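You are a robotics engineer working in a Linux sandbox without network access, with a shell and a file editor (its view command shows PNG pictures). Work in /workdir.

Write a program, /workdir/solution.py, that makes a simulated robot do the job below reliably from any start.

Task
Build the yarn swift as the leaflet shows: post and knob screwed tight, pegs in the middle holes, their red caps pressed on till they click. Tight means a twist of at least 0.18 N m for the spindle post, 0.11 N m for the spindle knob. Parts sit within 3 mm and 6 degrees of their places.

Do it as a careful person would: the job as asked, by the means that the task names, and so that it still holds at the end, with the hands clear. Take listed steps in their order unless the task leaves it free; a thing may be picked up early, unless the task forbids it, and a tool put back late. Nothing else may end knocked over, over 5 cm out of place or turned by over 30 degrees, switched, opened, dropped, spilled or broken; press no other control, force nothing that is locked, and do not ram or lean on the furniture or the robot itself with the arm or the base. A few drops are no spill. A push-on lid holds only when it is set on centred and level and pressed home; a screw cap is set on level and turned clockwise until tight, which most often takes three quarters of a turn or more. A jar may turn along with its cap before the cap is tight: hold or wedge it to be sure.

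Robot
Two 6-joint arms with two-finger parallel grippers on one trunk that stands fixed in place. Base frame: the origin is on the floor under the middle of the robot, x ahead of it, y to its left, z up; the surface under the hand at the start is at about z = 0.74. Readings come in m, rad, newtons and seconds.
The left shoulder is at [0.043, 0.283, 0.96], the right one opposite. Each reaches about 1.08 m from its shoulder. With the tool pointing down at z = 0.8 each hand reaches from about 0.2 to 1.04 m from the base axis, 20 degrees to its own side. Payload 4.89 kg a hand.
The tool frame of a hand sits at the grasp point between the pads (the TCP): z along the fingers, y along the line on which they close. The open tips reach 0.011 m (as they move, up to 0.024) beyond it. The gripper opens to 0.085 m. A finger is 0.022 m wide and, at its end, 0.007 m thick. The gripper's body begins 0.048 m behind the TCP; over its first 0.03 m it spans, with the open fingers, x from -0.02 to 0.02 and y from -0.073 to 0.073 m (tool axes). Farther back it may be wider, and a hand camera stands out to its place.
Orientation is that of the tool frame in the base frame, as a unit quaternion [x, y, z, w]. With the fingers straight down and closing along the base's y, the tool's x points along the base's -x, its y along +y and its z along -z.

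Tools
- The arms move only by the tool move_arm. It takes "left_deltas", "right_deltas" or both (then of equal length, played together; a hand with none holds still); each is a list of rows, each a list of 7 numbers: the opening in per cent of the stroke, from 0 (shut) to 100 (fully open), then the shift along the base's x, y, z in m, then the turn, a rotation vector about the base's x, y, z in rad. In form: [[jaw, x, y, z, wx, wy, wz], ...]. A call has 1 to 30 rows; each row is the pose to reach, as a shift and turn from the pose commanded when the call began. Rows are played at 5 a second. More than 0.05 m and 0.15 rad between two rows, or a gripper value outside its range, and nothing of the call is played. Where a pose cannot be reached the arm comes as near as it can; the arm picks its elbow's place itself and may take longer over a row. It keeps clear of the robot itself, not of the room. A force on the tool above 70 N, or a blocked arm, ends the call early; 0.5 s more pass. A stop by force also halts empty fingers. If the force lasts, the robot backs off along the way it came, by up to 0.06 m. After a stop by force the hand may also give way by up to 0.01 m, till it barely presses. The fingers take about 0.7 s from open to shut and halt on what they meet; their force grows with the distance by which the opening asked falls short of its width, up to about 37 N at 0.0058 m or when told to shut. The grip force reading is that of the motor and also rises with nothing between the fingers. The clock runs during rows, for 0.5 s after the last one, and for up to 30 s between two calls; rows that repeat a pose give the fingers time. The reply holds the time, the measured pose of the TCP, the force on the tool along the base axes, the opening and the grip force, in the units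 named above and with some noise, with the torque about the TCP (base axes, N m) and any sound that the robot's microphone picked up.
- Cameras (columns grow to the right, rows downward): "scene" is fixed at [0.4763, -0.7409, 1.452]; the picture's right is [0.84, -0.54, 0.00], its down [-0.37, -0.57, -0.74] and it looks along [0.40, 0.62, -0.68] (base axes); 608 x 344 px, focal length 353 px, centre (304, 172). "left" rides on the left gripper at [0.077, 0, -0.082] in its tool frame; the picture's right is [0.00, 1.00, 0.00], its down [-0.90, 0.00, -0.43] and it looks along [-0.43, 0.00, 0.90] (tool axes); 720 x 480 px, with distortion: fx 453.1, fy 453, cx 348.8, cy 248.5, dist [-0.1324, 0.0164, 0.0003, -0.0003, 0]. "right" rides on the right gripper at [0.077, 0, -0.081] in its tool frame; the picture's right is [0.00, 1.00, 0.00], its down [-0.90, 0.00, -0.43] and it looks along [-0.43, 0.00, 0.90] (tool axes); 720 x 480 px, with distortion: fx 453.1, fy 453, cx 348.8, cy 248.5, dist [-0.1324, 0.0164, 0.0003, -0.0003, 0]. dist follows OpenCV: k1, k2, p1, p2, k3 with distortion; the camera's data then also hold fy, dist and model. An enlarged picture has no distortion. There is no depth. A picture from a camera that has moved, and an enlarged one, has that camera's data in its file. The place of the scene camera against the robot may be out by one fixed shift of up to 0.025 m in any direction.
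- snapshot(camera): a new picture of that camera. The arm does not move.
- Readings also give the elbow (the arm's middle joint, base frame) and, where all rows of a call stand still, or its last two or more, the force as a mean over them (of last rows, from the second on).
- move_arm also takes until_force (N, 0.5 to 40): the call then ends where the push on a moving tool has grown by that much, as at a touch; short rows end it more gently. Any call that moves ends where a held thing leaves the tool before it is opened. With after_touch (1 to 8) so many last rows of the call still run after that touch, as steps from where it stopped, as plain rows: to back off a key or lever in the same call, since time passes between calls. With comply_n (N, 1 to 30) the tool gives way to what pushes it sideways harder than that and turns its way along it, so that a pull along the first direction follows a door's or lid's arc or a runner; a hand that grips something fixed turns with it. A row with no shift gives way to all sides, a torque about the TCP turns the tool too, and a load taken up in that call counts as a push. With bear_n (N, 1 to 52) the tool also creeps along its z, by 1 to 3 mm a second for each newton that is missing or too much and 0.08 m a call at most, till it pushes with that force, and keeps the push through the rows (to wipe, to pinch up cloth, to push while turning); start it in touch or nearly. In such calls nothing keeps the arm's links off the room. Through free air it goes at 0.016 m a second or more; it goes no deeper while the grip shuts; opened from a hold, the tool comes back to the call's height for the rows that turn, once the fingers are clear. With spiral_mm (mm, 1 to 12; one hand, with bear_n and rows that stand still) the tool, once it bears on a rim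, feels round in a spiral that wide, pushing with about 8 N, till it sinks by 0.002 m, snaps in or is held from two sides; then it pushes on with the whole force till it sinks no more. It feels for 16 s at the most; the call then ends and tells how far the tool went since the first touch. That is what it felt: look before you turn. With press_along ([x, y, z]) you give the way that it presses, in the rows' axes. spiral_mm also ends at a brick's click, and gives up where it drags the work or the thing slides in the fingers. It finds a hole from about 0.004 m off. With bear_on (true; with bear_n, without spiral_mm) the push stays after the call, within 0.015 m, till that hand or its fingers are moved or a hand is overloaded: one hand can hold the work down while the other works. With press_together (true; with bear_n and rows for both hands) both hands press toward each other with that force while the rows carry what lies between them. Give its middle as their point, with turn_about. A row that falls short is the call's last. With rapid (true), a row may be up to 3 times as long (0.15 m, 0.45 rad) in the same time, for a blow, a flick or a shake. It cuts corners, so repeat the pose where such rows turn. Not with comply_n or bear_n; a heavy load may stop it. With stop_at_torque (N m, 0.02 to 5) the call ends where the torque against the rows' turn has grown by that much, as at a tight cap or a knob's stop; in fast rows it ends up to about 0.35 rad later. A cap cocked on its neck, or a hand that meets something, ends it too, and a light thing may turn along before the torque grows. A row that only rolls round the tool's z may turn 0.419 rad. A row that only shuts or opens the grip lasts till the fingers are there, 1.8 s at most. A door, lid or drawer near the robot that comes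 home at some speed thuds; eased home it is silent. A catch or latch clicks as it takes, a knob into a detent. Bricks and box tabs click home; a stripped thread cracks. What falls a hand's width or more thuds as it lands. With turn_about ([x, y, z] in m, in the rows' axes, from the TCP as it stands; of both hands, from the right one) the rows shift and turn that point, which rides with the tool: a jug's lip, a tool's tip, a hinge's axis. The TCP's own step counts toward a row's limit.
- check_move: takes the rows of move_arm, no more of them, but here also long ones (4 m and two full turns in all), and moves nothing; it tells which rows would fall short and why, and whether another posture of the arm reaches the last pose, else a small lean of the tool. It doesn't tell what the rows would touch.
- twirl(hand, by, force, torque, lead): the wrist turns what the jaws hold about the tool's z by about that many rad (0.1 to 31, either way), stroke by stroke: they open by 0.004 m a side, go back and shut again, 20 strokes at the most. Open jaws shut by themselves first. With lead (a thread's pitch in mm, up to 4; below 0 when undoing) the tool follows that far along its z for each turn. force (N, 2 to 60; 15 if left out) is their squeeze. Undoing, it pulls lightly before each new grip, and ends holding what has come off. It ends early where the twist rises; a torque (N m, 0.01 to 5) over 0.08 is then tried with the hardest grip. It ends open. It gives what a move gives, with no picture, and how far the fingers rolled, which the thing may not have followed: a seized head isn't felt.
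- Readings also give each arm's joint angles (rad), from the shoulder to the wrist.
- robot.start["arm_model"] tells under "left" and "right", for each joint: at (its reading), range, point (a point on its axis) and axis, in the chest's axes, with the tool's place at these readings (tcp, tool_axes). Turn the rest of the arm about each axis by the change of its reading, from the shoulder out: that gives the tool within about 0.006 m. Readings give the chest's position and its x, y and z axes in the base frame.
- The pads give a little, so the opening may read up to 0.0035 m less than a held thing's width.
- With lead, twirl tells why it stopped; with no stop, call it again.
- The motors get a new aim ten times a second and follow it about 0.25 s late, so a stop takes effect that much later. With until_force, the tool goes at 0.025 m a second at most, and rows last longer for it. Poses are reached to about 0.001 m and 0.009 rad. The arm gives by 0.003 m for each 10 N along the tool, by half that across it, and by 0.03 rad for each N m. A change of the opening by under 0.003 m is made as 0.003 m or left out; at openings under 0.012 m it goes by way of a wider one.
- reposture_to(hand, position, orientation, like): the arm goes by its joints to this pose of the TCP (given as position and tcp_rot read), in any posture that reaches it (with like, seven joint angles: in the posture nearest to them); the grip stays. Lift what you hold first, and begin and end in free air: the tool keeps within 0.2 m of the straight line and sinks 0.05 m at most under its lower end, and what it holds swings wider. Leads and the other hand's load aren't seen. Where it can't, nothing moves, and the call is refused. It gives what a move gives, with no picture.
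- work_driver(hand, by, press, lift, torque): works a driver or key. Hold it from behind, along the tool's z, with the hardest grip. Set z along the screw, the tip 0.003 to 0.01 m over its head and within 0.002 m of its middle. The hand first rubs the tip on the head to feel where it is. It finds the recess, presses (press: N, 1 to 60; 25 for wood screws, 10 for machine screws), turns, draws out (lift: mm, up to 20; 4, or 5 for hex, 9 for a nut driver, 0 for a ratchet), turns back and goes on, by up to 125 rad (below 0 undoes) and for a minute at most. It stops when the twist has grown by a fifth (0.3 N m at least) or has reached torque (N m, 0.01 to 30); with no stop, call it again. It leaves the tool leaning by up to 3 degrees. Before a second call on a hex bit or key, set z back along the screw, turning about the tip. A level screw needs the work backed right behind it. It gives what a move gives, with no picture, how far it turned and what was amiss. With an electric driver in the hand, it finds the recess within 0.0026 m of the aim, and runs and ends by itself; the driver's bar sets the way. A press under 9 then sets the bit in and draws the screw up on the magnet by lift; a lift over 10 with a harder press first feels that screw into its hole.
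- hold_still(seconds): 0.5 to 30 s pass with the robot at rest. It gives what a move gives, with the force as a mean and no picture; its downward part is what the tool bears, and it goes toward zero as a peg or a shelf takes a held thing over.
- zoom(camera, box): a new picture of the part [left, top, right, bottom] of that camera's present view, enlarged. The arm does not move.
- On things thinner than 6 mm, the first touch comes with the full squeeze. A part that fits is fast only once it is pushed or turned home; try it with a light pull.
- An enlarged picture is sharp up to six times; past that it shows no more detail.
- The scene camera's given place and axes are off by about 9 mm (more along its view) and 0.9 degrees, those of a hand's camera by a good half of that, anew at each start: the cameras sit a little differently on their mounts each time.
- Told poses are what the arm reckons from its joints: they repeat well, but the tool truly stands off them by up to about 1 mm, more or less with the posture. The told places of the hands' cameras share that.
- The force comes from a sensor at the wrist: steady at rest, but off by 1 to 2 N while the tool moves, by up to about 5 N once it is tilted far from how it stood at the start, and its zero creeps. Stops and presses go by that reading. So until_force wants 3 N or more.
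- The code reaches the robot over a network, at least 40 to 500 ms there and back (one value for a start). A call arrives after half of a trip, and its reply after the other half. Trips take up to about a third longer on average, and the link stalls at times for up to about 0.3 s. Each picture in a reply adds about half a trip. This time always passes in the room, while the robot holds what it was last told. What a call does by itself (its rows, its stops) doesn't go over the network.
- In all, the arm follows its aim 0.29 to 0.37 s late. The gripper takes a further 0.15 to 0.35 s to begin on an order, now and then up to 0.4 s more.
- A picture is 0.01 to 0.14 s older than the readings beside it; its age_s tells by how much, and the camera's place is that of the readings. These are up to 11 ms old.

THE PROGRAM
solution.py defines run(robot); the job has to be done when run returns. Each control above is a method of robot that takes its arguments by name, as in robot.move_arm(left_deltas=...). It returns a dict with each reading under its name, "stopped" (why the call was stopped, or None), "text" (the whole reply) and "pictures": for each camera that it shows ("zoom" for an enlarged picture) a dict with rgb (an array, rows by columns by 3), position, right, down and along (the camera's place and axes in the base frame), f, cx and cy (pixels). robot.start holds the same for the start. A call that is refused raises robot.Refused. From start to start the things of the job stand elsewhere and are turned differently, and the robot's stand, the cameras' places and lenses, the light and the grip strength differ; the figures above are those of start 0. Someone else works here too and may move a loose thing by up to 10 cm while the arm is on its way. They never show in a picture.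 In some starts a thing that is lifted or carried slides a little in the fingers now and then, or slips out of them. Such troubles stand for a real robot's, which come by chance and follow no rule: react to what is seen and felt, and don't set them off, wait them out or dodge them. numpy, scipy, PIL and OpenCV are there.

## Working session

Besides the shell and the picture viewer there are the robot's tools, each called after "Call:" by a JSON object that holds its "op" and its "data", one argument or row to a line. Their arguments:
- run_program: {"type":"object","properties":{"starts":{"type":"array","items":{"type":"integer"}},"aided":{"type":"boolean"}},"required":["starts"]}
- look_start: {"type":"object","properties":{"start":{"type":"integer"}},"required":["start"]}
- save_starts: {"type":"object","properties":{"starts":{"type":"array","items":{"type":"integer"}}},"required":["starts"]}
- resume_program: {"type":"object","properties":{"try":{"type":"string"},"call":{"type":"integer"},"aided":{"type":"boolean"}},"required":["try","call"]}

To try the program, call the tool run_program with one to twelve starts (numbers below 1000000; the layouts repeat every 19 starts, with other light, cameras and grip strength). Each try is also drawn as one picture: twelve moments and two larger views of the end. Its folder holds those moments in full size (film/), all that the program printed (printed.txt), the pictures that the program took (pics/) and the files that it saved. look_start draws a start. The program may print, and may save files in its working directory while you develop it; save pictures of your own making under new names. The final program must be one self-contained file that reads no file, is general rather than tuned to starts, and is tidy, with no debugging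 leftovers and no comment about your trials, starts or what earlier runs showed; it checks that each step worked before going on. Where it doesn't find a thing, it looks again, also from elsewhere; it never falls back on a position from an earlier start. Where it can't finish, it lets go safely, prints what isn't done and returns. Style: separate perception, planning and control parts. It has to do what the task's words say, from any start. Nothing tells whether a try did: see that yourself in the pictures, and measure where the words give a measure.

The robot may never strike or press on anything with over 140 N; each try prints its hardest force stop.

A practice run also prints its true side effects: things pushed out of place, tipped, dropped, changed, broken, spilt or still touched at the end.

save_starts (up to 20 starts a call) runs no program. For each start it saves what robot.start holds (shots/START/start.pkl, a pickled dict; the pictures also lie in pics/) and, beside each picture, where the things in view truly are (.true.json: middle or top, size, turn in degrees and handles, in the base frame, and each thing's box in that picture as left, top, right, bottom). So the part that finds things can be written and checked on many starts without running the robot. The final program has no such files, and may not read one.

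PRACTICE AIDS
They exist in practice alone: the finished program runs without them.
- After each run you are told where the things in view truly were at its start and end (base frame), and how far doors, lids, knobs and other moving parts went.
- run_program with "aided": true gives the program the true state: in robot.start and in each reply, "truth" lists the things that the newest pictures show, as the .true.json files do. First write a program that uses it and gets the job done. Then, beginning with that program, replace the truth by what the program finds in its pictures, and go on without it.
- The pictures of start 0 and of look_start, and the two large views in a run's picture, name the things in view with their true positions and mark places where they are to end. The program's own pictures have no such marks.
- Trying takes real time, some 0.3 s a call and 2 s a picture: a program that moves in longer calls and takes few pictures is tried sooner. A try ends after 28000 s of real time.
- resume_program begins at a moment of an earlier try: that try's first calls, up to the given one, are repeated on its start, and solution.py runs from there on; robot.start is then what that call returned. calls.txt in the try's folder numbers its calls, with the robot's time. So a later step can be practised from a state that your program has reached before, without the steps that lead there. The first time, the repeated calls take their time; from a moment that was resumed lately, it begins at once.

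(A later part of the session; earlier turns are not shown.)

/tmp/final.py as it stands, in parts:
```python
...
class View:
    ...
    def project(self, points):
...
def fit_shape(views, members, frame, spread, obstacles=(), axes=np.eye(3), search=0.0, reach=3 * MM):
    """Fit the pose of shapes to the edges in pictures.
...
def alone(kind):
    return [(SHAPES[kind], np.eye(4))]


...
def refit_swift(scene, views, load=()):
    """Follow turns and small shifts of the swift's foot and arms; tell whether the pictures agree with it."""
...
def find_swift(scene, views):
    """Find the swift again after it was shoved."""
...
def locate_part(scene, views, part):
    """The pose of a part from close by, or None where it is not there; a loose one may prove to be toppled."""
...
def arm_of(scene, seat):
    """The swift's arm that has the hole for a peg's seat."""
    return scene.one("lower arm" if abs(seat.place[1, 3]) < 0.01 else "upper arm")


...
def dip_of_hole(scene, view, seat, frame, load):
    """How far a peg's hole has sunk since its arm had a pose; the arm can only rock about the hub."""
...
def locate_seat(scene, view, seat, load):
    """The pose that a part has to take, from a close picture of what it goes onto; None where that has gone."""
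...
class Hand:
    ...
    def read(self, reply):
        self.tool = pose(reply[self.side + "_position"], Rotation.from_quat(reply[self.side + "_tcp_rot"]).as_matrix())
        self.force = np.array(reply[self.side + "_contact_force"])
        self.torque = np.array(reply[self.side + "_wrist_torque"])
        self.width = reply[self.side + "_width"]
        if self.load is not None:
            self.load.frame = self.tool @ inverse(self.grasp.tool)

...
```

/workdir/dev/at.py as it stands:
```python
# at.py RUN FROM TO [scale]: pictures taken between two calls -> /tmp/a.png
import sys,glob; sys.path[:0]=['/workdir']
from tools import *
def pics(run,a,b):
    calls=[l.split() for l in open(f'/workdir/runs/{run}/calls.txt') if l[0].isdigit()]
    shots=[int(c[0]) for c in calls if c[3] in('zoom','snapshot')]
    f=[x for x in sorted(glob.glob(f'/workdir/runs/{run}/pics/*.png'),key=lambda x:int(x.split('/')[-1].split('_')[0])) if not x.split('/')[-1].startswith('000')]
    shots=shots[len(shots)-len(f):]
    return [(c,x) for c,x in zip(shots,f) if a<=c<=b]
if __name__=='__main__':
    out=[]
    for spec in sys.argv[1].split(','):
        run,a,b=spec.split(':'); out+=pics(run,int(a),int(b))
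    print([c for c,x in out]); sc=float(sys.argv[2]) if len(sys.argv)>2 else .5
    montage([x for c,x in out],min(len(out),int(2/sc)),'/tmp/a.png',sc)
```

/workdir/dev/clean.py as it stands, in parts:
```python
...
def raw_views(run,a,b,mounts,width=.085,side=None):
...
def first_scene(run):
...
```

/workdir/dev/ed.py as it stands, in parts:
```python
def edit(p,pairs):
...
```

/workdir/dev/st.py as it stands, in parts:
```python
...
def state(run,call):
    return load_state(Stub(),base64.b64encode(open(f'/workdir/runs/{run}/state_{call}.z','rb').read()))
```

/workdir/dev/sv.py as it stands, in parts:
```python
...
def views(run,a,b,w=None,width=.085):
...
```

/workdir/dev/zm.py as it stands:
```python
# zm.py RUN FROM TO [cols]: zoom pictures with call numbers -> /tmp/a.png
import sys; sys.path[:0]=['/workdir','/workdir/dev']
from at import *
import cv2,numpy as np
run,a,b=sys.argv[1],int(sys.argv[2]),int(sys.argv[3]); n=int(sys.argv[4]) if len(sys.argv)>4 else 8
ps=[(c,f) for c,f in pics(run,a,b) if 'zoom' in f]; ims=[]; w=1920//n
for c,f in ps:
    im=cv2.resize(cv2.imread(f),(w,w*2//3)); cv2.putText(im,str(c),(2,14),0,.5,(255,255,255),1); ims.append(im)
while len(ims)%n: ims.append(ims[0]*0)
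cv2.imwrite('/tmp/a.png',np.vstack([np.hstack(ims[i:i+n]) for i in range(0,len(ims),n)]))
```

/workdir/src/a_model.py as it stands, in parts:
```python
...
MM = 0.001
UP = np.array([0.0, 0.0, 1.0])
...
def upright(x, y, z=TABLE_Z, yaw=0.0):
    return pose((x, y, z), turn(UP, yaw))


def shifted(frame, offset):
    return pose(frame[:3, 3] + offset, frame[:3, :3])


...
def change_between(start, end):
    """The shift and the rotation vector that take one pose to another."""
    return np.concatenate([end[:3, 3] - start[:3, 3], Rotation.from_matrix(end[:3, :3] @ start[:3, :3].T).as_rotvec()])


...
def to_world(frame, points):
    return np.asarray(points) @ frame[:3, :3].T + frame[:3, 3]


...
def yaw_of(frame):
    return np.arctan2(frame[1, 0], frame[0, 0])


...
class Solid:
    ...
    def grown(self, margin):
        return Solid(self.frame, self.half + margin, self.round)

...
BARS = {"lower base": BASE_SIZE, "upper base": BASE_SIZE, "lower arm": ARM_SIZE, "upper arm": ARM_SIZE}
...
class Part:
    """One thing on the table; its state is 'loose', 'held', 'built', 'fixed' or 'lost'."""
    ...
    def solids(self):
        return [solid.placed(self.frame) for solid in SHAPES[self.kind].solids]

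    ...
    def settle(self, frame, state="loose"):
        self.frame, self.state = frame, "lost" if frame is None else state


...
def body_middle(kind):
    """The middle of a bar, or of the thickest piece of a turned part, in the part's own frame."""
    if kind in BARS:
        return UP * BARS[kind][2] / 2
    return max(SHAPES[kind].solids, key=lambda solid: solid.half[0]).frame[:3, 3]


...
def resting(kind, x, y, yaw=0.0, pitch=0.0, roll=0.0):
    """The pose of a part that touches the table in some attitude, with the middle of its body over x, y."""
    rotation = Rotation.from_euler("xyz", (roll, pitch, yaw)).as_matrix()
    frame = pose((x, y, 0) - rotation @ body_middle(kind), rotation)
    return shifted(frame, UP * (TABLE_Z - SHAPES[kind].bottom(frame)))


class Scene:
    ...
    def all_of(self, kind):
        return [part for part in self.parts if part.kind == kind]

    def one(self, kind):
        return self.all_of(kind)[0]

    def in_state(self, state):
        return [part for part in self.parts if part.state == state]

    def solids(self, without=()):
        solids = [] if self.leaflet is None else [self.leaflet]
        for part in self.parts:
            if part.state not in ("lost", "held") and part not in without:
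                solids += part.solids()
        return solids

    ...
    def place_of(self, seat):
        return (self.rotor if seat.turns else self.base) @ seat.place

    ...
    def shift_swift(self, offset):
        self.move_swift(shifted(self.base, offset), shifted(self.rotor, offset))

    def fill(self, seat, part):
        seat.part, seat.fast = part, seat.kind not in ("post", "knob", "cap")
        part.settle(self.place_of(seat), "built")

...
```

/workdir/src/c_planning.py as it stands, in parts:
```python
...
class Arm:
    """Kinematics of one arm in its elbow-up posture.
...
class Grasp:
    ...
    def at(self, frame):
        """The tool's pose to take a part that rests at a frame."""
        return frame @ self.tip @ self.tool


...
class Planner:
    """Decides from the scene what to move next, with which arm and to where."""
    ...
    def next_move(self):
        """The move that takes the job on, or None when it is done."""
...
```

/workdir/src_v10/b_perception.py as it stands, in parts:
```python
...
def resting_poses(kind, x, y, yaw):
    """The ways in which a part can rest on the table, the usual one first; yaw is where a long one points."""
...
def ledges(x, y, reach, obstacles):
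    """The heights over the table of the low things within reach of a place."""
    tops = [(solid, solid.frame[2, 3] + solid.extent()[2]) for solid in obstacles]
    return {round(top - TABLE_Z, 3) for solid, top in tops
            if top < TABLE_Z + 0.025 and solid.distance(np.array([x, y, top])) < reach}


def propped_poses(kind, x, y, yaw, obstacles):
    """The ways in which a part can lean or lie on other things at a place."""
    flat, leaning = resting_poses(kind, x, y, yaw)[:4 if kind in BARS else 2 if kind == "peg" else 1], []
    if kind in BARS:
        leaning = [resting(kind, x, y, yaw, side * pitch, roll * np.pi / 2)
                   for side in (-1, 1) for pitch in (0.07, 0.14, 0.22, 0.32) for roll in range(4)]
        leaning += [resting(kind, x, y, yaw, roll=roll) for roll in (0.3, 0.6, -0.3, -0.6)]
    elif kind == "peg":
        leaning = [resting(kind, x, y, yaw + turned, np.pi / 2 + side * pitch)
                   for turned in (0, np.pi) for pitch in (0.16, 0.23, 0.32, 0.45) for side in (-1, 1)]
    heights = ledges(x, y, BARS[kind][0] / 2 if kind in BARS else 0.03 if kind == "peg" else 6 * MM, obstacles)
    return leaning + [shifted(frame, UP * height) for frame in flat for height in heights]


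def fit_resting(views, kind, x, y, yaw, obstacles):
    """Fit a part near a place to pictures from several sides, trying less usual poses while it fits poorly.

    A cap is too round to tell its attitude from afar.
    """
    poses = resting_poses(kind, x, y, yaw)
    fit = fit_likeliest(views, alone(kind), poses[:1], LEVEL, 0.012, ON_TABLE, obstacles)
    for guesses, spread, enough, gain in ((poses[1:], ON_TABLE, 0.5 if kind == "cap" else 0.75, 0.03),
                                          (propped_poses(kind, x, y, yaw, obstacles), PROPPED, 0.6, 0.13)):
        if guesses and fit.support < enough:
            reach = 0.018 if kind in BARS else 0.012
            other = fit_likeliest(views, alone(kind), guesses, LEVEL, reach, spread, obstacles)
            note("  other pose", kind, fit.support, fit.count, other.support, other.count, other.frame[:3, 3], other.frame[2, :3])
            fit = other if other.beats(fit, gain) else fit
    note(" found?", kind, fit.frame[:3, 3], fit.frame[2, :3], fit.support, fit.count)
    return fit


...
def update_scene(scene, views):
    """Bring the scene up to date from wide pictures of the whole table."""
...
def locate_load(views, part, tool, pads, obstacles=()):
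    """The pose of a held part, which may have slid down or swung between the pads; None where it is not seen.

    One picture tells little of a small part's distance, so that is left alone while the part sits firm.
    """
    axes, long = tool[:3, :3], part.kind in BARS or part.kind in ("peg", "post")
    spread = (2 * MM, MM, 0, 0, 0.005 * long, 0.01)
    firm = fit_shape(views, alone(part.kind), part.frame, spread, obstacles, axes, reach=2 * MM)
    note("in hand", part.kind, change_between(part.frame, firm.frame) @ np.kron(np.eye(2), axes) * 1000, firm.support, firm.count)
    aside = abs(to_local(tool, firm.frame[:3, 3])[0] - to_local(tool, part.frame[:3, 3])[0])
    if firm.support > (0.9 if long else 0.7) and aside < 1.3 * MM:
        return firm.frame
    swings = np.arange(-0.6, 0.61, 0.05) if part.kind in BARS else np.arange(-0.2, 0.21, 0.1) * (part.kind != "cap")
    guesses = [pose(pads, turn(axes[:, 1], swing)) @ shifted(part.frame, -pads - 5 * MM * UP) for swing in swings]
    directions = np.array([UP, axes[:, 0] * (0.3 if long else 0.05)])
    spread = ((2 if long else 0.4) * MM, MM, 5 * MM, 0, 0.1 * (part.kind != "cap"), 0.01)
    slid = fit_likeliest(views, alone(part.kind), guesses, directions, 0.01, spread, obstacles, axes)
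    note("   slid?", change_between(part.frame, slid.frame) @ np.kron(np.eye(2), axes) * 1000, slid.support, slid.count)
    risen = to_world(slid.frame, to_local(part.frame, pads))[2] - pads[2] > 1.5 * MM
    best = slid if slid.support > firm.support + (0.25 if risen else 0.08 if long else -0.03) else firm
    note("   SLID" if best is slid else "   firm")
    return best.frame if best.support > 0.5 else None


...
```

```bash
cd /workdir && grep -H "left the .* hand" runs/0[2-5]*/log.txt runs/056*/printed.txt 2>/dev/null | grep -v STOPPED | cut -c6-90 | grep -v -E "^(048|049|054)" ; echo; cat exp/drops.py | head -60; cat exp/p54.py; cat exp/force.py; cat exp/nat.py; cat build.sh final.sh
```

```text
029_start1/log.txt:265 TROUBLE the cap left the right hand
029_start1/log.txt:601 TROUBLE the cap left the right hand
029_start2/log.txt:78 TROUBLE the lower base left the right hand
035_start1/log.txt:    raise Trouble(f"the {part.kind} left the {self.side} hand")
035_start1/log.txt:<run_path>.Trouble: the peg left the right hand
047_start14/log.txt:664 TROUBLE the cap left the right hand
047_start18/log.txt:336 TROUBLE the washer left the left hand
047_start7/log.txt:97 TROUBLE the lower base left the left hand
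050_start15/log.txt:155 TROUBLE the post left the left hand
050_start15/log.txt:182 TROUBLE the post left the left hand
050_start7/log.txt:269 TROUBLE the lower arm left the left hand
055_start21/log.txt:139 TROUBLE the post left the left hand
055_start26/log.txt:79 TROUBLE the cap left the right hand
055_start26/log.txt:183 TROUBLE the post left the left hand
055_start26/log.txt:702 TROUBLE the cap left the right hand
055_start27/log.txt:241 TROUBLE the spacer left the left hand
055_start27/log.txt:288 TROUBLE the lower arm left the left hand
055_start29/log.txt:61 TROUBLE the upper base left the right hand
055_start29/log.txt:168 TROUBLE the post left the left hand
055_start29/log.txt:199 TROUBLE the post left the left hand
056_start33/printed.txt:Looking again: the post left the left hand
056_start41/printed.txt:Looking again: the lower base left the right hand

IDS={(0.4992, 0.2551, 1.0432): 3, (0.6921, 0.3006, 1.0252): 8, (0.5437, 0.2438, 1.0471): 5, (0.5903, 0.2462, 1.0219): 17, (0.5943, 0.2752, 0.9908): 9, (0.5412, 0.1468, 0.9932): 2, (0.5416, 0.2444, 1.0048): 11, (0.5859, 0.2091, 1.0055): 13, (0.5386, 0.1538, 1.0029): 6, (0.5295, 0.1835, 0.9833): 14, (0.6062, 0.3241, 1.0221): 7, (0.5489, 0.2252, 0.9833): 0, (0.7186, 0.2938, 0.984): 10, (0.5495, 0.3877, 1.0318): 18, (0.578, 0.1692, 1.0576): 15, (0.5934, 0.2955, 1.0583): 12, (0.5848, 0.3085, 0.9825): 16, (0.59, 0.262, 1.0895): 4, (0.5793, 0.2382, 1.0303): 1}
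# practice only: open the fingers during a carry.  PLAN[start] = [(kind, n-th carry, share of the way or 'lean')]
_follow=Hand.follow; _count={}
def follow(self,stops):
    if self.load is not None:
        k=self.load.kind; _count[k]=_count.get(k,0)+1
        for kind,n,how in PLAN.get(IDS.get(tuple(self.link.robot.start['left_position'])),[]):
            if kind==k and n==_count[k]:
                note('INJECT',kind,how); keep=self.opening
                if how=='lean':
                    p=self.pads; a=self.load.frame[:3,0]
                    for s in (1,-1):
                        t=pose(p+UP*.02,turn(a,s*1.1))@shifted(self.aim,-p)
                        if self.arm.posture(t,.1) is not None: break
                    self.slide(t); self.opening=.085; self.play([self.aim]*4); self.opening=keep
                    self.slide(shifted(self.aim,UP*.05))
                elif isinstance(how,tuple):
                    W=Hand.shop; c=W.scene; r,a,z=how; d=heading(yaw_of(c.base)+a) if r>0 else 0
                    spots=[c.base[:3,3]+r*heading(yaw_of(c.base)+np.pi/4+i*np.pi/2+a) for i in range(4)] if r>0 else [c.one('rack').frame[:3,3]+(a,-r,0)]
                    p=min(spots,key=lambda p:np.linalg.norm(p-self.load.frame[:3,3])); p[2]=z
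                    _count[k]+=100; W.travel(self,shifted(self.aim,p-self.load.frame[:3,3])); _count[k]-=100
                    self.opening=keep+.018; self.play([self.aim]*4); self.set_jaws(keep)
                else:
                    way=stops[:1]+[q for a,b in zip(stops,stops[1:]) for q in self.arm.sweep(a,b,.02,.08)]; i=int(len(way)*how)
                    if i>18: self.play([self.arm.tool(q) for q in way[:i-18]])
                    tools=[self.arm.tool(q) for q in way[max(i-18,0):i+6]]; rows=self.rows(tools)
                    for r in rows[self.side+'_deltas'][-6:]: r[0]=min(100,r[0]+20)
                    self.arrive(self.link.call('move_arm',**rows),tools)
                    self.set_jaws(keep)
                self.play([self.aim]*4)
    return _follow(self,stops)
Hand.follow=follow
PLAN={0:[('cap',2,(.06,0,.87))],16:[('upper base',2,.4)],2:[('peg',3,.5)],7:[('peg',2,.3)],8:[('washer',1,(.09,.785,.80))],11:[('spacer',1,(.09,.785,.80)),('peg',4,.7)]}
FORCE={0:[('nudge','lower base',1,'post')]}
PROBED=(3,4,6,9,5,12)
def me(w): return IDS.get(tuple(w.link.robot.start['left_position']))
_start_peg=Builder.start_peg; _probed=set()
def start_peg(self,hand,seat,goal,bias):
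    if me(self) in PROBED and seat not in _probed:
        _probed.add(seat)
        for b in (.75,-.05,1.2,-.5):
            note('PROBE',b,len(self.scene.built(True))-4); _start_peg(self,hand,seat,goal,b*MM); hand.rise(9.5*MM,2*MM)
        note('REAL')
    aim=_start_peg(self,hand,seat,goal,bias)
    if me(self) in PROBED and aim is not None:
        for h0,h in ((11.5,7),(7,3)):
            hand.lower(aim,h0*MM,h*MM)
            note('DEEPER',h); height_of_hole(self.scene,hand.close_up(mouth_of(self.scene,seat),.03),seat,[s.grown(MM) for s in hand.load.solids()])
        global PEG_NEXT; PEG_NEXT=3*MM
    return aim
Builder.start_peg=start_peg
_lower=Hand.lower; PEG_NEXT=None
def lower(self,goal,start,end):
    global PEG_NEXT
    if PEG_NEXT is not None: start,PEG_NEXT=PEG_NEXT,None
    return _lower(self,goal,start,end)
Hand.lower=lower
_co=Builder.carry_out
def carry_out(self,move):
    if Spy.t>2300: raise RuntimeError('time cap')
    return _co(self,move)
Builder.carry_out=carry_out
# practice only: forced tows, shoves and nudges.  FORCE[start] = [(action, kind of the open seat, seats of that kind still open, part kind)]
_init=Workshop.__init__
def init(self,robot): _init(self,robot); Hand.shop=self
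Workshop.__init__=init
_next=Planner.next_move; _done=set(); _shove=[]
def next_move(self):
    c=self.scene; seats=[s for s in c.open_seats() if s.part is None]
    for job in FORCE.get(IDS.get(tuple(Hand.shop.link.robot.start['left_position'])),[]):
        act,kind,n,what=job
        if job in _done or not seats or seats[0].kind!=kind or len(seats)>n: continue
        if act=='nudge':
            ps=[p for p in c.all_of(what) if p.state=='loose' and (what!='peg' or not stands(p))]
            if not ps: continue
            _done.add(job); m=self.nudge(ps[0])
        elif act=='home': _done.add(job); m=self.way_home()
        else:
            _done.add(job); m=next((self.tow(o) for o in self.offsets_aside((.06,)) if not self.in_the_way(o) and self.tow(o)),None)
            if m and act=='shove': _shove.append(1)
        note('FORCE',job,m is not None and (m.goal-m.part.frame)[:2,3])
        if m: return m
    return _next(self)
Planner.next_move=next_move
_drag=Builder.drag
def drag(self,hand,move):
    if not _shove: return _drag(self,hand,move)
    _shove.clear(); c=self.scene; keep=c.base,c.rotor; self.survey=lambda:None
    _drag(self,hand,move); del self.survey; self.park(hand); note('SHOVED to',c.base[:2,3]*1000); c.move_swift(*keep)
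Builder.drag=drag
_co=Builder.carry_out
def carry_out(self,move):
    if Spy.t>2600: raise RuntimeError('time cap')
    return _co(self,move)
Builder.carry_out=carry_out
#!/bin/bash
# build.sh [extra file]: concatenates src into solution.py; with an extra file, appends it (experiments)
cd /workdir; cat src/[a-e]_*.py $@ > solution.py; python3 -c "import ast;ast.parse(open('/workdir/solution.py').read())"
#!/bin/bash
# final.sh [out]: the clean program, without the logging lines
cd /workdir; out=${1:-solution.py}
cat src/[a-e]_*.py | grep -v '^ *note(' | grep -v '^ *save_state(self)$' > $out
python3 -c "import ast;ast.parse(open('$out').read())"; grep -n 'note(\|save_state' $out; wc -l $out
```

```bash
cd /workdir && cp -r src src_v11 && cat > /tmp/e1.py <<'EOF'
exec(open('/workdir/dev/ed.py').read())
edit('src/b_perception.py',[
(('def propped_poses(','def fit_resting('),'''# How far from upright a small part may lean against something, and how far from its middle it may touch that.
LEANING = {"peg": (np.pi / 2 + np.array([0.16, 0.23, 0.32, 0.45, -0.16, -0.23, -0.32, -0.45]), 0.06),
           "post": ((0.7, 0.95, 1.33, 1.44, 2.1), 0.07), "knob": ((0.3, 0.6, 1.2, 1.9, 2.6), 0.025),
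           "spacer": ((0.25, 0.7, 1.0, 1.3), 0.025), "washer": ((0.25, 0.9, 1.2), 0.02), "cap": ((), 0.0)}


def propped_poses(kind, x, y, yaw, obstacles):
    """The ways in which a part can lean or lie on other things at a place."""
    flat = resting_poses(kind, x, y, yaw)[:4 if kind in BARS else 2 if kind == "peg" else None if kind == "post" else 1]
    if kind in BARS:
        leaning = [resting(kind, x, y, yaw, side * pitch, roll * np.pi / 2)
                   for side in (-1, 1) for pitch in (0.07, 0.14, 0.22, 0.32) for roll in range(4)]
        leaning += [resting(kind, x, y, yaw, roll=roll) for roll in (0.3, 0.6, -0.3, -0.6)]
    else:
        pitches, reach = LEANING[kind]
        count = {"peg": 2, "post": 36}.get(kind, 18) if kind == "peg" or ledges(x, y, reach, obstacles) else 0
        leaning = [resting(kind, x, y, yaw + i * 2 * np.pi / count, pitch) for i in range(count) for pitch in pitches]
    heights = ledges(x, y, BARS[kind][0] / 2 if kind in BARS else 0.03 if kind == "peg" else 6 * MM, obstacles)
    return leaning + [shifted(frame, UP * height) for frame in flat for height in heights]


'''),
('''    swings = np.arange(-0.6, 0.61, 0.05) if part.kind in BARS else np.arange(-0.2, 0.21, 0.1) * (part.kind != "cap")
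''','''    swinging = part.kind not in ("cap", "knob")
    swings = np.arange(-0.6, 0.61, 0.05) if part.kind in BARS else np.arange(-0.2, 0.21, 0.1) * swinging
'''),
('0.1 * (part.kind != "cap"), 0.01)','0.1 * swinging, 0.01)'),
('''    One picture tells little of a small part's distance, so that is left alone while the part sits firm.
''','''    One picture tells little of a small part's distance, so that is left alone while the part sits firm;
    of the tilt of a cap or of the knob it tells nothing.
'''),
])
EOF
python3 /tmp/e1.py && cat > /tmp/t1.py <<'EOF'
exec(open('/workdir/dev/clean.py').read())
import time
run='056_start33'
s,m=first_scene(run)
for seat in s.seats[:2]: s.fill(seat,s.one(seat.kind))
s.one('post').settle(None)
vs=raw_views(run,142,158,m); t=time.time()
update_scene(s,vs); print(time.time()-t)
P=Planner(s,[Arm('left'),Arm('right')]); t=time.time(); mv=P.next_move(); print(time.time()-t, mv.part.kind,mv.arm.side,mv.goal[:3,3],mv.goal[2,:3],mv.drag is not None,mv.cost, mv.grasp.at(mv.part.frame))
vs=raw_views(run,193,212,m); s.one('post').settle(None); s.shift_swift(np.zeros(3)); update_scene(s,vs)
EOF
python3 /tmp/t1.py | grep -v check
```

```text
swift False [ 0.11 -0.69  0.  ] -0.0009162503220316864 0.6944971537001897 1054
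 small cap 0.7108383178710938
 found? cap [ 0.66 -0.39  0.74] [0. 0. 1.] 1.0 63
 small post 0.7467046976089478
  other pose post 0.17463617463617465 481 0.4716981132075472 265 [0.71 0.02 0.75] [-1.  0.  0.]
  other pose post 0.4716981132075472 265 0.6981519507186859 487 [0.71 0.02 0.75] [-0.97 -0.01  0.25]
 found? post [0.71 0.02 0.75] [-0.97 -0.01  0.25] 0.6981519507186859 487
17.697006464004517
0.4991636276245117 post right [0.69 0.06 0.74] [0. 0. 1.] False 0.6383025372749328 [[-0.59  0.7  -0.4   0.73]
 [ 0.58  0.71  0.4   0.  ]
 [ 0.56  0.   -0.83  0.77]
 [ 0.    0.    0.    1.  ]]
swift False [-2.54  4.05  0.  ] 0.0020896506193994746 0.1353637901861252 1182
swift False [ 0.01 -0.01  0.  ] 0.00011157490422553096 0.6580211335254563 1041
 small post 0.7208409309387207
  other pose post 0.1513859275053305 469 0.48828125 256 [0.68 0.05 0.75] [-1.  0.  0.]
  other pose post 0.48828125 256 0.7637795275590551 508 [0.68 0.05 0.75] [-0.97  0.    0.25]
 found? post [0.68 0.05 0.75] [-0.97  0.    0.25] 0.7637795275590551 508
```

```bash
cd /workdir && cat > /tmp/t4.py <<'EOF'
exec(open('/workdir/dev/clean.py').read())
run='056_start41'
s,m=first_scene(run)
for p in s.parts:
    if p.state=='loose': p.state='lost'
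cap=s.all_of('cap')[0]
def att(f): return f'pitch {np.arccos(f[2,2]):.2f} yaw {np.arctan2(f[1,2],f[0,2]):.2f} mid {to_world(f,body_middle("cap"))*1000}'
V={c:raw_views(run,c,c,m,side='right')[0] for c in (837,840,843,845,847)}
v=V[837]; d=v.frame[:3,:3]@np.append(((np.array([360,240])-v.centre)/v.focal),1); p=v.eye+d*(.75-v.eye[2])/d[2]
note=lambda *a:print('     ',*a)
for joint in (0,1):
    cap.settle(upright(*p[:2])); seen=[]
    for c,v in V.items():
        seen=seen*joint+[v]
        f=locate_part(s,seen,cap); ch=change_between(cap.frame,f); cap.frame=f; print(c,att(f),np.linalg.norm(ch[3:]).round(2))
EOF
python3 /tmp/t4.py
```

```text
right 0.8504983388704319
left 0.8159468438538205
      inspect cap [1.34 1.29 0.  ] 0.6309523809523809 84
        or [-0.71  0.    0.71] 0.9130434782608695 92
837 pitch 0.79 yaw 1.66 mid [ 692.88 -288.69  753.08] 1.8
      inspect cap [-0.51 -0.39  0.  ] 0.8169014084507042 71
        or [-0.71  0.    0.71] 0.956989247311828 93
840 pitch 0.79 yaw 0.39 mid [ 694.02 -289.65  753.08] 1.28
      inspect cap [-0.07  0.19  0.  ] 0.6666666666666666 87
        or [-0.71  0.    0.71] 0.9222222222222223 90
843 pitch 0.79 yaw 1.56 mid [ 693.07 -288.82  753.08] 1.17
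      inspect cap [-0.57 -0.19  0.  ] 0.6590909090909091 88
        or [-1.  0.  0.] 0.88 100
845 pitch 1.57 yaw 2.80 mid [ 691.76 -289.49  751.75] 1.44
      inspect cap [-0.6   0.65  0.  ] 0.8452380952380952 84
        or [-0.71  0.    0.71] 0.8804347826086957 92
847 pitch 1.57 yaw 2.83 mid [ 691.04 -289.18  751.75] 0.03
      inspect cap [1.34 1.29 0.  ] 0.6309523809523809 84
        or [-0.71  0.    0.71] 0.9130434782608695 92
837 pitch 0.79 yaw 1.66 mid [ 692.88 -288.69  753.08] 1.8
      inspect cap [ 0.23 -0.05  0.  ] 0.8424242424242424 165
        or [-0.71  0.    0.71] 0.8604651162790697 172
840 pitch 0.79 yaw 1.69 mid [ 692.87 -288.76  753.08] 0.03
      inspect cap [-0.22 -0.07  0.  ] 0.8671875 256
        or [-0.71  0.    0.71] 0.8352490421455939 261
843 pitch 0.79 yaw 1.65 mid [ 692.93 -288.8   753.08] 0.04
      inspect cap [-0.36 -0.06  0.  ] 0.8005780346820809 346
        or [-1.  0.  0.] 0.8579545454545454 352
845 pitch 0.79 yaw 1.60 mid [ 692.98 -288.84  753.08] 0.06
      inspect cap [-0.16  0.01  0.  ] 0.8294930875576036 434
        or [-1.  0.  0.] 0.8669724770642202 436
847 pitch 0.79 yaw 1.57 mid [ 693.01 -288.83  753.08] 0.03
```

```bash
cd /workdir && python3 - <<'EOF'
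import sys; sys.path[:0]=['/workdir','/workdir/dev']
from at import *
import cv2,numpy as np
ims=[]
for c in (625,629,632,740,744,747):
    f=pics('056_start41',c,c)[0][1]; im=cv2.resize(cv2.imread(f),(640,427)); cv2.putText(im,str(c),(2,14),0,.5,(255,255,255),1); ims.append(im)
cv2.imwrite('/tmp/a.png',np.vstack([np.hstack(ims[:3]),np.hstack(ims[3:])]))
EOF
grep -A22 "PICK cap seat" runs/055_start19/log.txt | head -40 | cut -c1-150; cat dev/dip.py; cat dev/tilt.py | head -40
```

```text
547 PICK cap seat left 0.0 0.476 [0.69 0.06 0.74] [-0.33  0.81  1.44  0.    0.   -0.07]
551 inspect cap [1.52 0.16 0.  ] 1.0 84
553  down None [ 0.32 -0.22  0.09]
554  closed 23.2 [0.7 0.2 1.1]
556 in hand cap [-0.05  0.75  0.    0.   -0.   -0.  ] 0.909 44
558 in hand cap [-0.02  0.3  -0.   -0.   -0.   -0.01] 0.956 45
559 swift False [ 1.17 -0.    0.  ] 0.002 0.61 136
559 swift True [-1.17  0.57  0.  ] -0.005 0.807 540
560 seat cap [ 0.7  -0.28  0.22] 0.911 192
563  lowered [-0.02 -0.18  1.78] [0.6 0.2 1. ] [0.01 0.07 0.03]
564 in hand cap [ 0.47 -0.26 -0.    0.    0.   -0.01] 0.933 45
567 inspect cap [ 0.95 -0.96  0.  ] 0.872 86
567 STATE 1088
567 PICK cap seat right 0.0 0.493 [ 0.79 -0.26  0.74] [0.04 0.85 1.37 0.   0.   0.04]
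570 inspect cap [-0.46  0.22  0.  ] 0.988 85
572  down None [ 0.14  0.02 -0.11]
573  closed 23.2 [-0.1  0.1 -0.3]
575 in hand cap [0.18 0.4  0.   0.   0.   0.  ] 1.0 45
577 in hand cap [-0.16  0.14  0.    0.   -0.    0.  ] 0.957 46
578 swift False [-0.53 -0.75  0.  ] 0.0 0.64 75
578 swift True [-0.47 -1.13  0.  ] 0.001 0.827 469
579 seat cap [ 0.46 -0.03 -0.71] 0.916 179
582  lowered [ 0.58 -0.15  1.71] [ 0.3 -0.3  0. ] [0.05 0.06 0.02]
583 in hand cap [ 0.14  0.3   0.   -0.   -0.    0.  ] 1.0 46
586 inspect cap [ 1.21 -0.18  0.  ] 0.964 83
586 STATE 1130
586 PICK cap seat right 0.3 1.141 [ 0.72 -0.23  0.74] [ 0.05  0.77  1.48 -0.13  0.08 -2.57]
589 inspect cap [ 0.15 -0.22  0.  ] 0.976 85
591  down None [ 0.29 -0.25 -0.09]
592  closed 23.2 [ 0.2  0.6 -0.3]
594 in hand cap [ 0.45 -0.46  0.    0.    0.    0.31] 1.0 43
598 in hand cap [-0.56  0.57  0.   -0.    0.   -0.34] 0.93 43
599 swift False [-0.13 -0.35  0.  ] -0.002 0.579 328
599 swift True [-0.05  0.81  0.  ] -0.001 0.795 799
600 seat cap [ 0.23  0.3  -0.36] 0.748 147
603  lowered [0.36 0.28 2.28] [-0.1  0.  -0.2] [ 0.   -0.01  0.03]
604 in hand cap [ 0.34  0.38  0.    0.    0.   -0.32] 1.0 44
607 inspect cap [1.   0.97 0.  ] 0.893 84
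607 STATE 1170
607 PICK cap seat right 0.3 2.041 [ 0.95 -0.14  0.74] [ 0.14  1.29  0.5   0.12  0.09 -0.64]
exec(open('/workdir/dev/sv.py').read())
LOG=[]
def note(*a): LOG.append(a)
def pairs(run):
    L=[l.replace('[',' ').replace(']',' ').split() for l in open(f'/workdir/runs/{run}/log.txt')]; out=[]; holes=[]
    for w in L:
        if len(w)<2 or not w[0].isdigit(): continue
        if w[1]=='STATE': st=int(w[0])
        if w[1]=='swift' and w[2]=='True': snap=int(w[0])
        if w[1:3]==['seat','peg']: seatc=int(w[0])
        if w[1]=='hole': holes.append(int(w[0]))
        if w[1]=='START': out.append((st,snap,seatc,holes[-2],holes[-1],float(w[3]),float(w[5]),float(w[7])))
    return out
def job(run):
    res=[]; last=None
    for st,snap,seatc,a,b,bias,dip,r in pairs(run):
        va,vb=views(run,a,a)[0],views(run,b,b)[0]
        if last!=(st,snap):
            w=state(run,st); refit_swift(w.scene,views(run,snap,snap,w,.015)); last=(st,snap); sc=w.scene
            seat=min(sc.steps[-2],key=lambda s:np.linalg.norm(va.project(sc.place_of(s)[:3,3])-va.size/2))
            goal=locate_seat(sc,views(run,seatc,seatc,w)[0],seat,[])
        load=lambda h:[s.grown(MM) for s in Part('peg',shifted(goal,UP*h)).solids()]
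        f=steady_arm(sc,va,seat,goal,load(.021)); n1=LOG[-1]
        d=np.nan if f is None else dip_of_hole(sc,vb,seat,f,load(.0115))*1000
        res.append((run,a,bias,r,dip,d,*n1[1],n1[2],LOG[-1][2]))
    return res
if __name__=='__main__':
    from multiprocessing import Pool
    with Pool(2) as P: R=sum(P.map(job,sys.argv[1:],1),[])
    pickle.dump(R,open('/tmp/dips.pkl','wb'))
    A=np.array([r[2:] for r in R])
    print('refused',[(r[0],r[1],np.round(r[6:10],2)) for r in R if np.isnan(r[5])])
    print('dips',np.round(np.sort(A[~np.isnan(A[:,3]),3]),1))
    print('hole shift',np.round(np.sort(np.hypot(A[:,4],A[:,5]))[-12:],2),'support',np.round(np.sort(A[:,7])[:8],2),np.round(np.sort(A[:,8])[:8],2))
    for lo in np.arange(-.9,1.5,.2):
        m=(A[:,1]>=lo)&(A[:,1]<lo+.2)&~np.isnan(A[:,3]); print('r %.1f..%.1f'%(lo,lo+.2),m.sum(),(A[m,3]>1.1).sum())
import sys; sys.path[:0]=['/workdir','/workdir/dev']
exec(open('/workdir/dev/sv.py').read())
def note(*a): pass
import re
for run in sorted(x.split('/')[-1] for x in glob.glob('/workdir/runs/04[89]_start*')):
    try: L=[l for l in open(f'/workdir/runs/{run}/log.txt') if l[0].isdigit()]
    except: continue
    sts=states(run); n=0
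    for i,l in enumerate(L):
        if 'PICK peg seat' not in l: continue
        c0=int(l.split()[0]); later=[s for s in sts if s>c0]
        if not later: continue
        c1=later[0]; t=''.join(x for x in L if c0<int(x.split()[0])<=c1)
        low=re.findall(r'(\d+)  lowered \[(.*?)\]',t)
        if not low: continue
        n+=1; cl=int(low[-1][0]); w0=state(run,c0); w=state(run,c1); c=w.scene
        new=[s for s,s0 in zip(c.seats,w0.scene.seats) if s.part is not None and s0.part is None]
        if not new: continue
        place=c.place_of(new[0]); arms=[c.one('lower arm'),c.one('upper arm')]
        arm=min(arms,key=lambda a:abs(to_local(a.frame,place[:3,3])[1]))
        rad=place[:3,3]-c.base[:3,3]; rad[2]=0; rad/=np.linalg.norm(rad); axes=np.column_stack([rad,np.cross(UP,rad),UP])
        hub=pose(c.base[:3,3]*(1,1,0)+UP*(TABLE_Z+.075),axes)
        vs=views(run,cl-3,c1,w); res=[]
        peg=Part('peg',place).solids()+[cylinder(.03,.035,.1).placed(place)]
        for v in (vs[0],vs[1],vs[-2]):
            f=fit_shape([v],[(SHAPES[arm.kind],inverse(hub)@arm.frame)],hub,(.7*MM,.7*MM,.3*MM,.03,.03,.03),peg if v is not vs[0] else [],axes,reach=2.5*MM)
            p=to_world(f.frame@inverse(hub),place[:3,3])-place[:3,3]; ch=change_between(hub,f.frame)
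            res.append('z%5.1f roll%4.0f r%5.1f t%5.1f (%.2f)'%(p[2]*1000,ch[3:]@rad*1000,p@rad*1000,p@axes[:,1]*1000,f.support))
        flag=' '.join(k for k in('thud','LEVEL','TROUBLE') if k in t)
        print(run[:3]+run[9:],n,arm.kind[0],low[-1][1].split()[-1],' | '.join(res),flag,flush=True)
```

View /tmp/a.png

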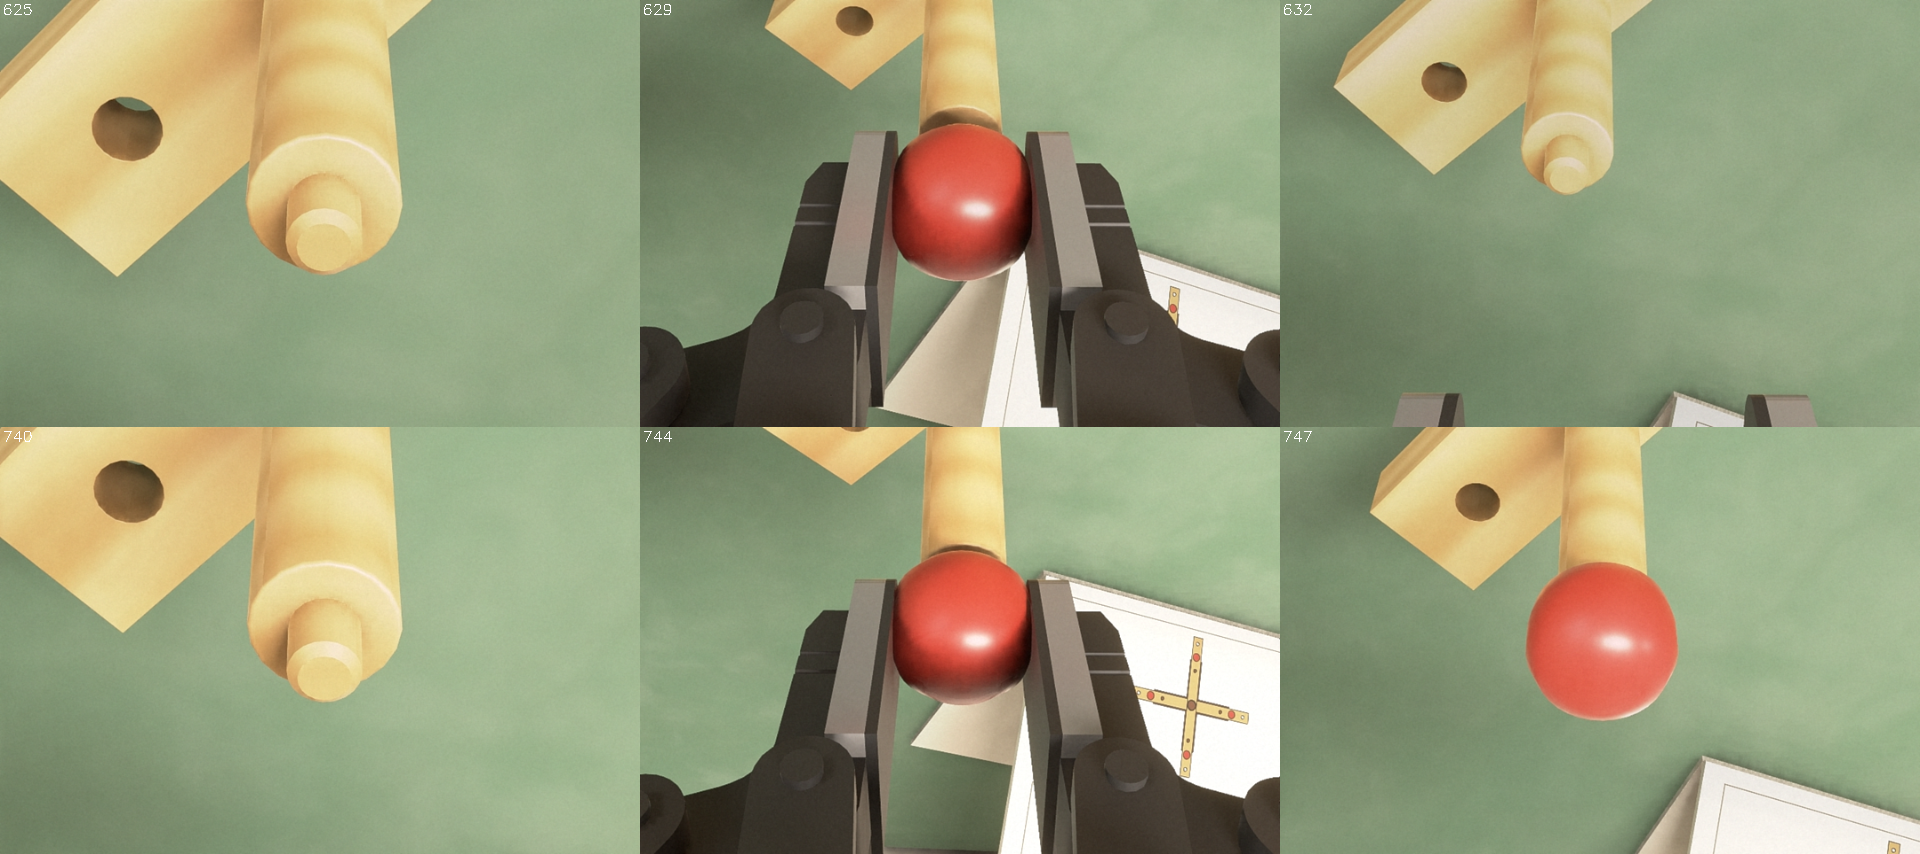

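```bash
cd /workdir && cat > dev/capdip.py <<'EOF'
exec(open('/workdir/dev/clean.py').read())
LOG=[]
def note(*a): LOG.append(a)
def rock(sc,view,seat,frame,load):
    return dip_of_hole(sc,view,seat,frame,load)*1000,LOG[-1][2],LOG[-1][3]
def measure(sc,snap,vseat,vlow):
    refit_swift(sc,[snap])
    seat=min(sc.steps[-1],key=lambda s:np.linalg.norm(vseat.project(sc.place_of(s)[:3,3])-vseat.size/2))
    goal=locate_seat(sc,vseat,seat,[]); arm=arm_of(sc,seat)
    spread=(0.7*MM,0.7*MM,0.3*MM,0.003,0.01,0.02)
    ref=fit_shape([snap,vseat],alone(arm.kind),arm.frame,spread,sc.solids([arm]),arm.frame[:3,:3],reach=1.5*MM)
    load=[s.grown(2*MM) for s in Part('cap',goal).solids()]
    seat=sc.steps[-2][sc.steps[-1].index(seat)]
    return (ref.support,*rock(sc,vlow,seat,ref.frame,load))
def job(run):
    L=[l.replace('[',' ').replace(']',' ').split() for l in open(f'/workdir/runs/{run}/log.txt')]; out=[]; wait=False
    for w in L:
        if len(w)<2 or not w[0].isdigit(): continue
        if w[1]=='STATE': st=int(w[0])
        if w[1]=='swift' and w[2]=='True': snap=int(w[0])
        if w[1:3]==['seat','cap']: seatc=int(w[0]); wait=True
        if w[1]=='lowered': low=w[2:5]
        if wait and w[1:4]==['in','hand','cap']:
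            wait=False; W=state(run,st); c=int(w[0])
            r=measure(W.scene,views(run,snap,snap,W,.023)[0],views(run,seatc,seatc,W)[0],views(run,c,c,W)[0])
            out.append(r); print(run,c,low,np.round(r,2),flush=True)
    return out
if __name__=='__main__' and len(sys.argv)>1:
    from multiprocessing import Pool
    with Pool(2) as P: R=sum(P.map(job,sys.argv[1:],1),[])
    print(np.round(np.sort([r[1] for r in R]),1))
EOF
cat > /tmp/t5.py <<'EOF'
exec(open('/workdir/dev/capdip.py').read())
run='056_start41'
s,m=first_scene(run)
for seat in s.seats[:-4]: s.fill(seat,next(p for p in s.all_of(seat.kind) if p.state=='loose'))
for p in s.in_state('loose'): p.state='lost'
for a in ((606,607,611),(624,625,629),(720,721,725),(739,740,744)):
    v=[raw_views(run,c,c,m,.023,side='right')[0] for c in a]
    refit_swift(s,v[:1])
    print(a,np.round(measure(s,*v),2))
EOF
python3 /tmp/t5.py; python3 dev/capdip.py $(cd runs; ls -d 055*)
```

```text
055_start20 575 ['0.39', '0.08', '1.65'] [ 0.94 -0.41  1.   85.  ]
055_start19 564 ['-0.02', '-0.18', '1.78'] [ 0.81 -1.02  0.9  49.  ]
055_start19 583 ['0.58', '-0.15', '1.71'] [ 0.91  0.51  0.94 67.  ]
055_start20 594 ['0.64', '0.08', '1.92'] [ 0.77  0.5   0.93 61.  ]
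055_start19 604 ['0.36', '0.28', '2.28'] [  0.85   0.5    0.95 105.  ]
055_start20 613 ['0.31', '-0.19', '1.72'] [  0.8    0.09   0.86 118.  ]
055_start19 622 ['0.26', '-0.05', '1.82'] [ 0.86  0.28  1.   55.  ]
055_start20 631 ['0.34', '-0.4', '1.83'] [ 0.99 -0.13  1.   16.  ]
055_start21 559 ['0.08', '-0.03', '1.48'] [ 0.81 -0.16  0.94 66.  ]
055_start22 538 ['0.32', '-0.43', '1.73'] [  0.82   0.29   0.8  161.  ]
055_start21 577 ['-0.', '-0.37', '1.41'] [ 0.94  0.32  0.99 99.  ]
055_start21 598 ['0.31', '-0.19', '1.97'] [ 0.93  0.75  0.97 68.  ]
055_start22 556 ['-0.14', '-0.13', '1.55'] [ 0.99  0.11  1.   71.  ]
055_start21 617 ['0.47', '-0.', '1.83'] [ 0.98  0.57  0.98 53.  ]
055_start23 573 ['-0.08', '0.06', '1.42'] [ 0.81  0.29  0.94 65.  ]
055_start22 575 ['0.25', '-0.28', '1.67'] [  0.82  -0.45   0.99 175.  ]
055_start23 591 ['0.39', '0.47', '2.23'] [ 0.9   0.43  0.99 95.  ]
055_start22 595 ['-0.28', '-0.06', '2.17'] [ 0.84  0.2   0.98 48.  ]
055_start23 610 ['-0.08', '0.4', '1.55'] [  0.85   0.86   0.85 115.  ]
055_start24 538 ['0.05', '0.21', '1.62'] [ 0.76  0.1   0.95 88.  ]
055_start23 629 ['-0.08', '-0.13', '1.47'] [ 0.99  0.22  1.   55.  ]
055_start25 545 ['0.17', '0.48', '2.26'] [ 0.98  0.44  0.93 68.  ]
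055_start24 556 ['0.07', '-0.15', '2.12'] [  0.72  -0.12   0.81 156.  ]
055_start25 563 ['-0.22', '-0.53', '1.78'] [ 0.9  -0.59  0.97 97.  ]
055_start24 575 ['0.38', '0.18', '1.63'] [  0.82   0.43   0.96 163.  ]
055_start25 583 ['-0.14', '0.09', '2.18'] [ 0.91 -0.44  1.   96.  ]
055_start24 595 ['0.33', '0.39', '2.24'] [ 0.98 -0.12  0.94 31.  ]
055_start25 602 ['-0.24', '0.18', '1.89'] [ 0.99  0.27  0.98 49.  ]
055_start26 651 ['0.39', '0.44', '2.44'] [ 0.92 -0.35  1.   95.  ]
055_start27 616 ['0.08', '0.28', '2.23'] [  0.83   0.08   0.93 126.  ]
055_start26 670 ['0.28', '-0.57', '2.24'] [ 0.82  0.38  0.91 67.  ]
055_start27 635 ['-0.27', '0.06', '1.56'] [ 0.85  0.53  0.97 74.  ]
055_start27 653 ['-0.07', '-0.1', '2.09'] [  0.82   0.38   1.   117.  ]
055_start26 688 ['0.2', '-0.3', '2.1'] [  0.75  -0.26   0.94 118.  ]
055_start27 672 ['0.26', '-0.02', '1.2'] [ 0.96  0.03  0.94 36.  ]
055_start26 739 ['0.05', '0.08', '1.66'] [ 0.88  0.3   0.98 56.  ]
055_start28 621 ['0.23', '-0.23', '1.22'] [ 0.98  1.06  1.   60.  ]
055_start28 640 ['0.4', '-0.41', '1.72'] [  0.72  -0.13   0.87 124.  ]
055_start29 652 ['-0.01', '-0.33', '1.56'] [ 0.82 -1.03  0.89 46.  ]
055_start28 659 ['0.2', '0.47', '2.27'] [ 0.97  0.06  0.9  71.  ]
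055_start29 671 ['-0.18', '0.04', '1.98'] [  0.94  -0.5    1.   110.  ]
055_start28 678 ['0.24', '-0.29', '2.35'] [ 0.9   0.61  0.97 78.  ]
055_start29 690 ['0.34', '-0.5', '1.96'] [ 0.86  0.23  0.93 72.  ]
055_start29 709 ['0.44', '-0.02', '1.74'] [ 0.99  0.18  1.   27.  ]
055_start30 531 ['0.02', '-0.36', '1.97'] [  0.85  -0.41   1.   102.  ]
055_start30 550 ['0.08', '0.13', '1.45'] [ 0.81  0.28  0.95 62.  ]
055_start30 568 ['0.24', '0.15', '2.4'] [  0.85   0.6    0.69 128.  ]
055_start30 613 ['-0.15', '-0.12', '1.78'] [ 0.99  0.03  1.   61.  ]
[-1.  -1.  -0.6 -0.5 -0.5 -0.4 -0.4 -0.4 -0.3 -0.3 -0.2 -0.1 -0.1 -0.1 -0.1  0.   0.   0.1  0.1  0.1  0.1  0.1  0.2  0.2  0.2  0.2  0.3  0.3  0.3  0.3  0.3  0.3  0.3  0.4  0.4  0.4  0.4  0.4  0.5
  0.5  0.5  0.5  0.6  0.6  0.6  0.8  0.9  1.1]Traceback (most recent call last):
  File "/tmp/t5.py", line 9, in <module>
    print(a,np.round(measure(s,*v),2))
                     ~~~~~~~^^^^^^
  File "<string>", line 12, in measure
  File "/workdir/src/a_model.py", line 244, in solids
    return [solid.placed(self.frame) for solid in SHAPES[self.kind].solids]
            ~~~~~~~~~~~~^^^^^^^^^^^^
  File "/workdir/src/a_model.py", line 97, in placed
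    return Solid(frame @ self.frame, self.half, self.round)
                 ~~~~~~^~~~~~~~~~~~
ValueError: matmul: Input operand 0 does not have enough dimensions (has 0, gufunc core with signature (n?,k),(k,m?)->(n?,m?) requires 1)
```

```bash
cd /workdir && cat > /tmp/t5.py <<'EOF'
exec(open('/workdir/dev/capdip.py').read())
run='056_start41'
s,m=first_scene(run); print(s.site[:3,3],yaw_of(s.site))
for seat in s.seats[:-4]: s.fill(seat,next(p for p in s.all_of(seat.kind) if p.state=='loose'))
for p in s.in_state('loose'): p.state='lost'
find_swift(s,raw_views(run,637,653,m)); print(s.base[:3,3],yaw_of(s.base),yaw_of(s.rotor))
for a in ((606,607,611),(624,625,629),(720,721,725),(739,740,744)):
    v=[raw_views(run,c,c,m,.023,side='right')[0] for c in a]
    refit_swift(s,v[:1]); print(LOG[-1])
    try: print(a,np.round(measure(s,*v),2),LOG[-2])
    except Exception as e: print(a,e,LOG[-1])
EOF
python3 /tmp/t5.py
```

```text
[ 0.72 -0.04  0.74] 0.7853981633974484
[ 0.72 -0.04  0.74] 0.9409035074986241 0.869748525420782
('swift', True, array([-0.64, -0.19,  0.  ]), np.float64(0.06799839718789435), 0.5306666666666666, 750)
(606, 607, 611) [  0.72  -0.08   0.76 115.  ] ('seat', 'cap', array([ 0.72,  0.3 , -0.  ]), 0.8022598870056498, 177)
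('swift', True, array([0.18, 0.38, 0.  ]), np.float64(-0.017292061663452873), 0.6247139588100686, 437)
(624, 625, 629) [ 1.    4.69  0.98 50.  ] ('seat', 'cap', array([-0.18,  0.2 ,  0.71]), 0.9473684210526315, 133)
('swift', True, array([ 0.35, -0.58,  0.  ]), np.float64(-0.02269322035121757), 0.5795644891122278, 597)
(720, 721, 725) [  0.89   0.19   0.64 173.  ] ('seat', 'cap', array([0.05, 0.1 , 0.24]), 0.937007874015748, 127)
('swift', True, array([0.14, 0.38, 0.  ]), np.float64(-0.018036999323391534), 0.7189189189189189, 370)
(739, 740, 744) [ 0.98  0.26  1.   20.  ] ('seat', 'cap', array([-0.04,  0.24,  0.29]), 0.954954954954955, 111)
```

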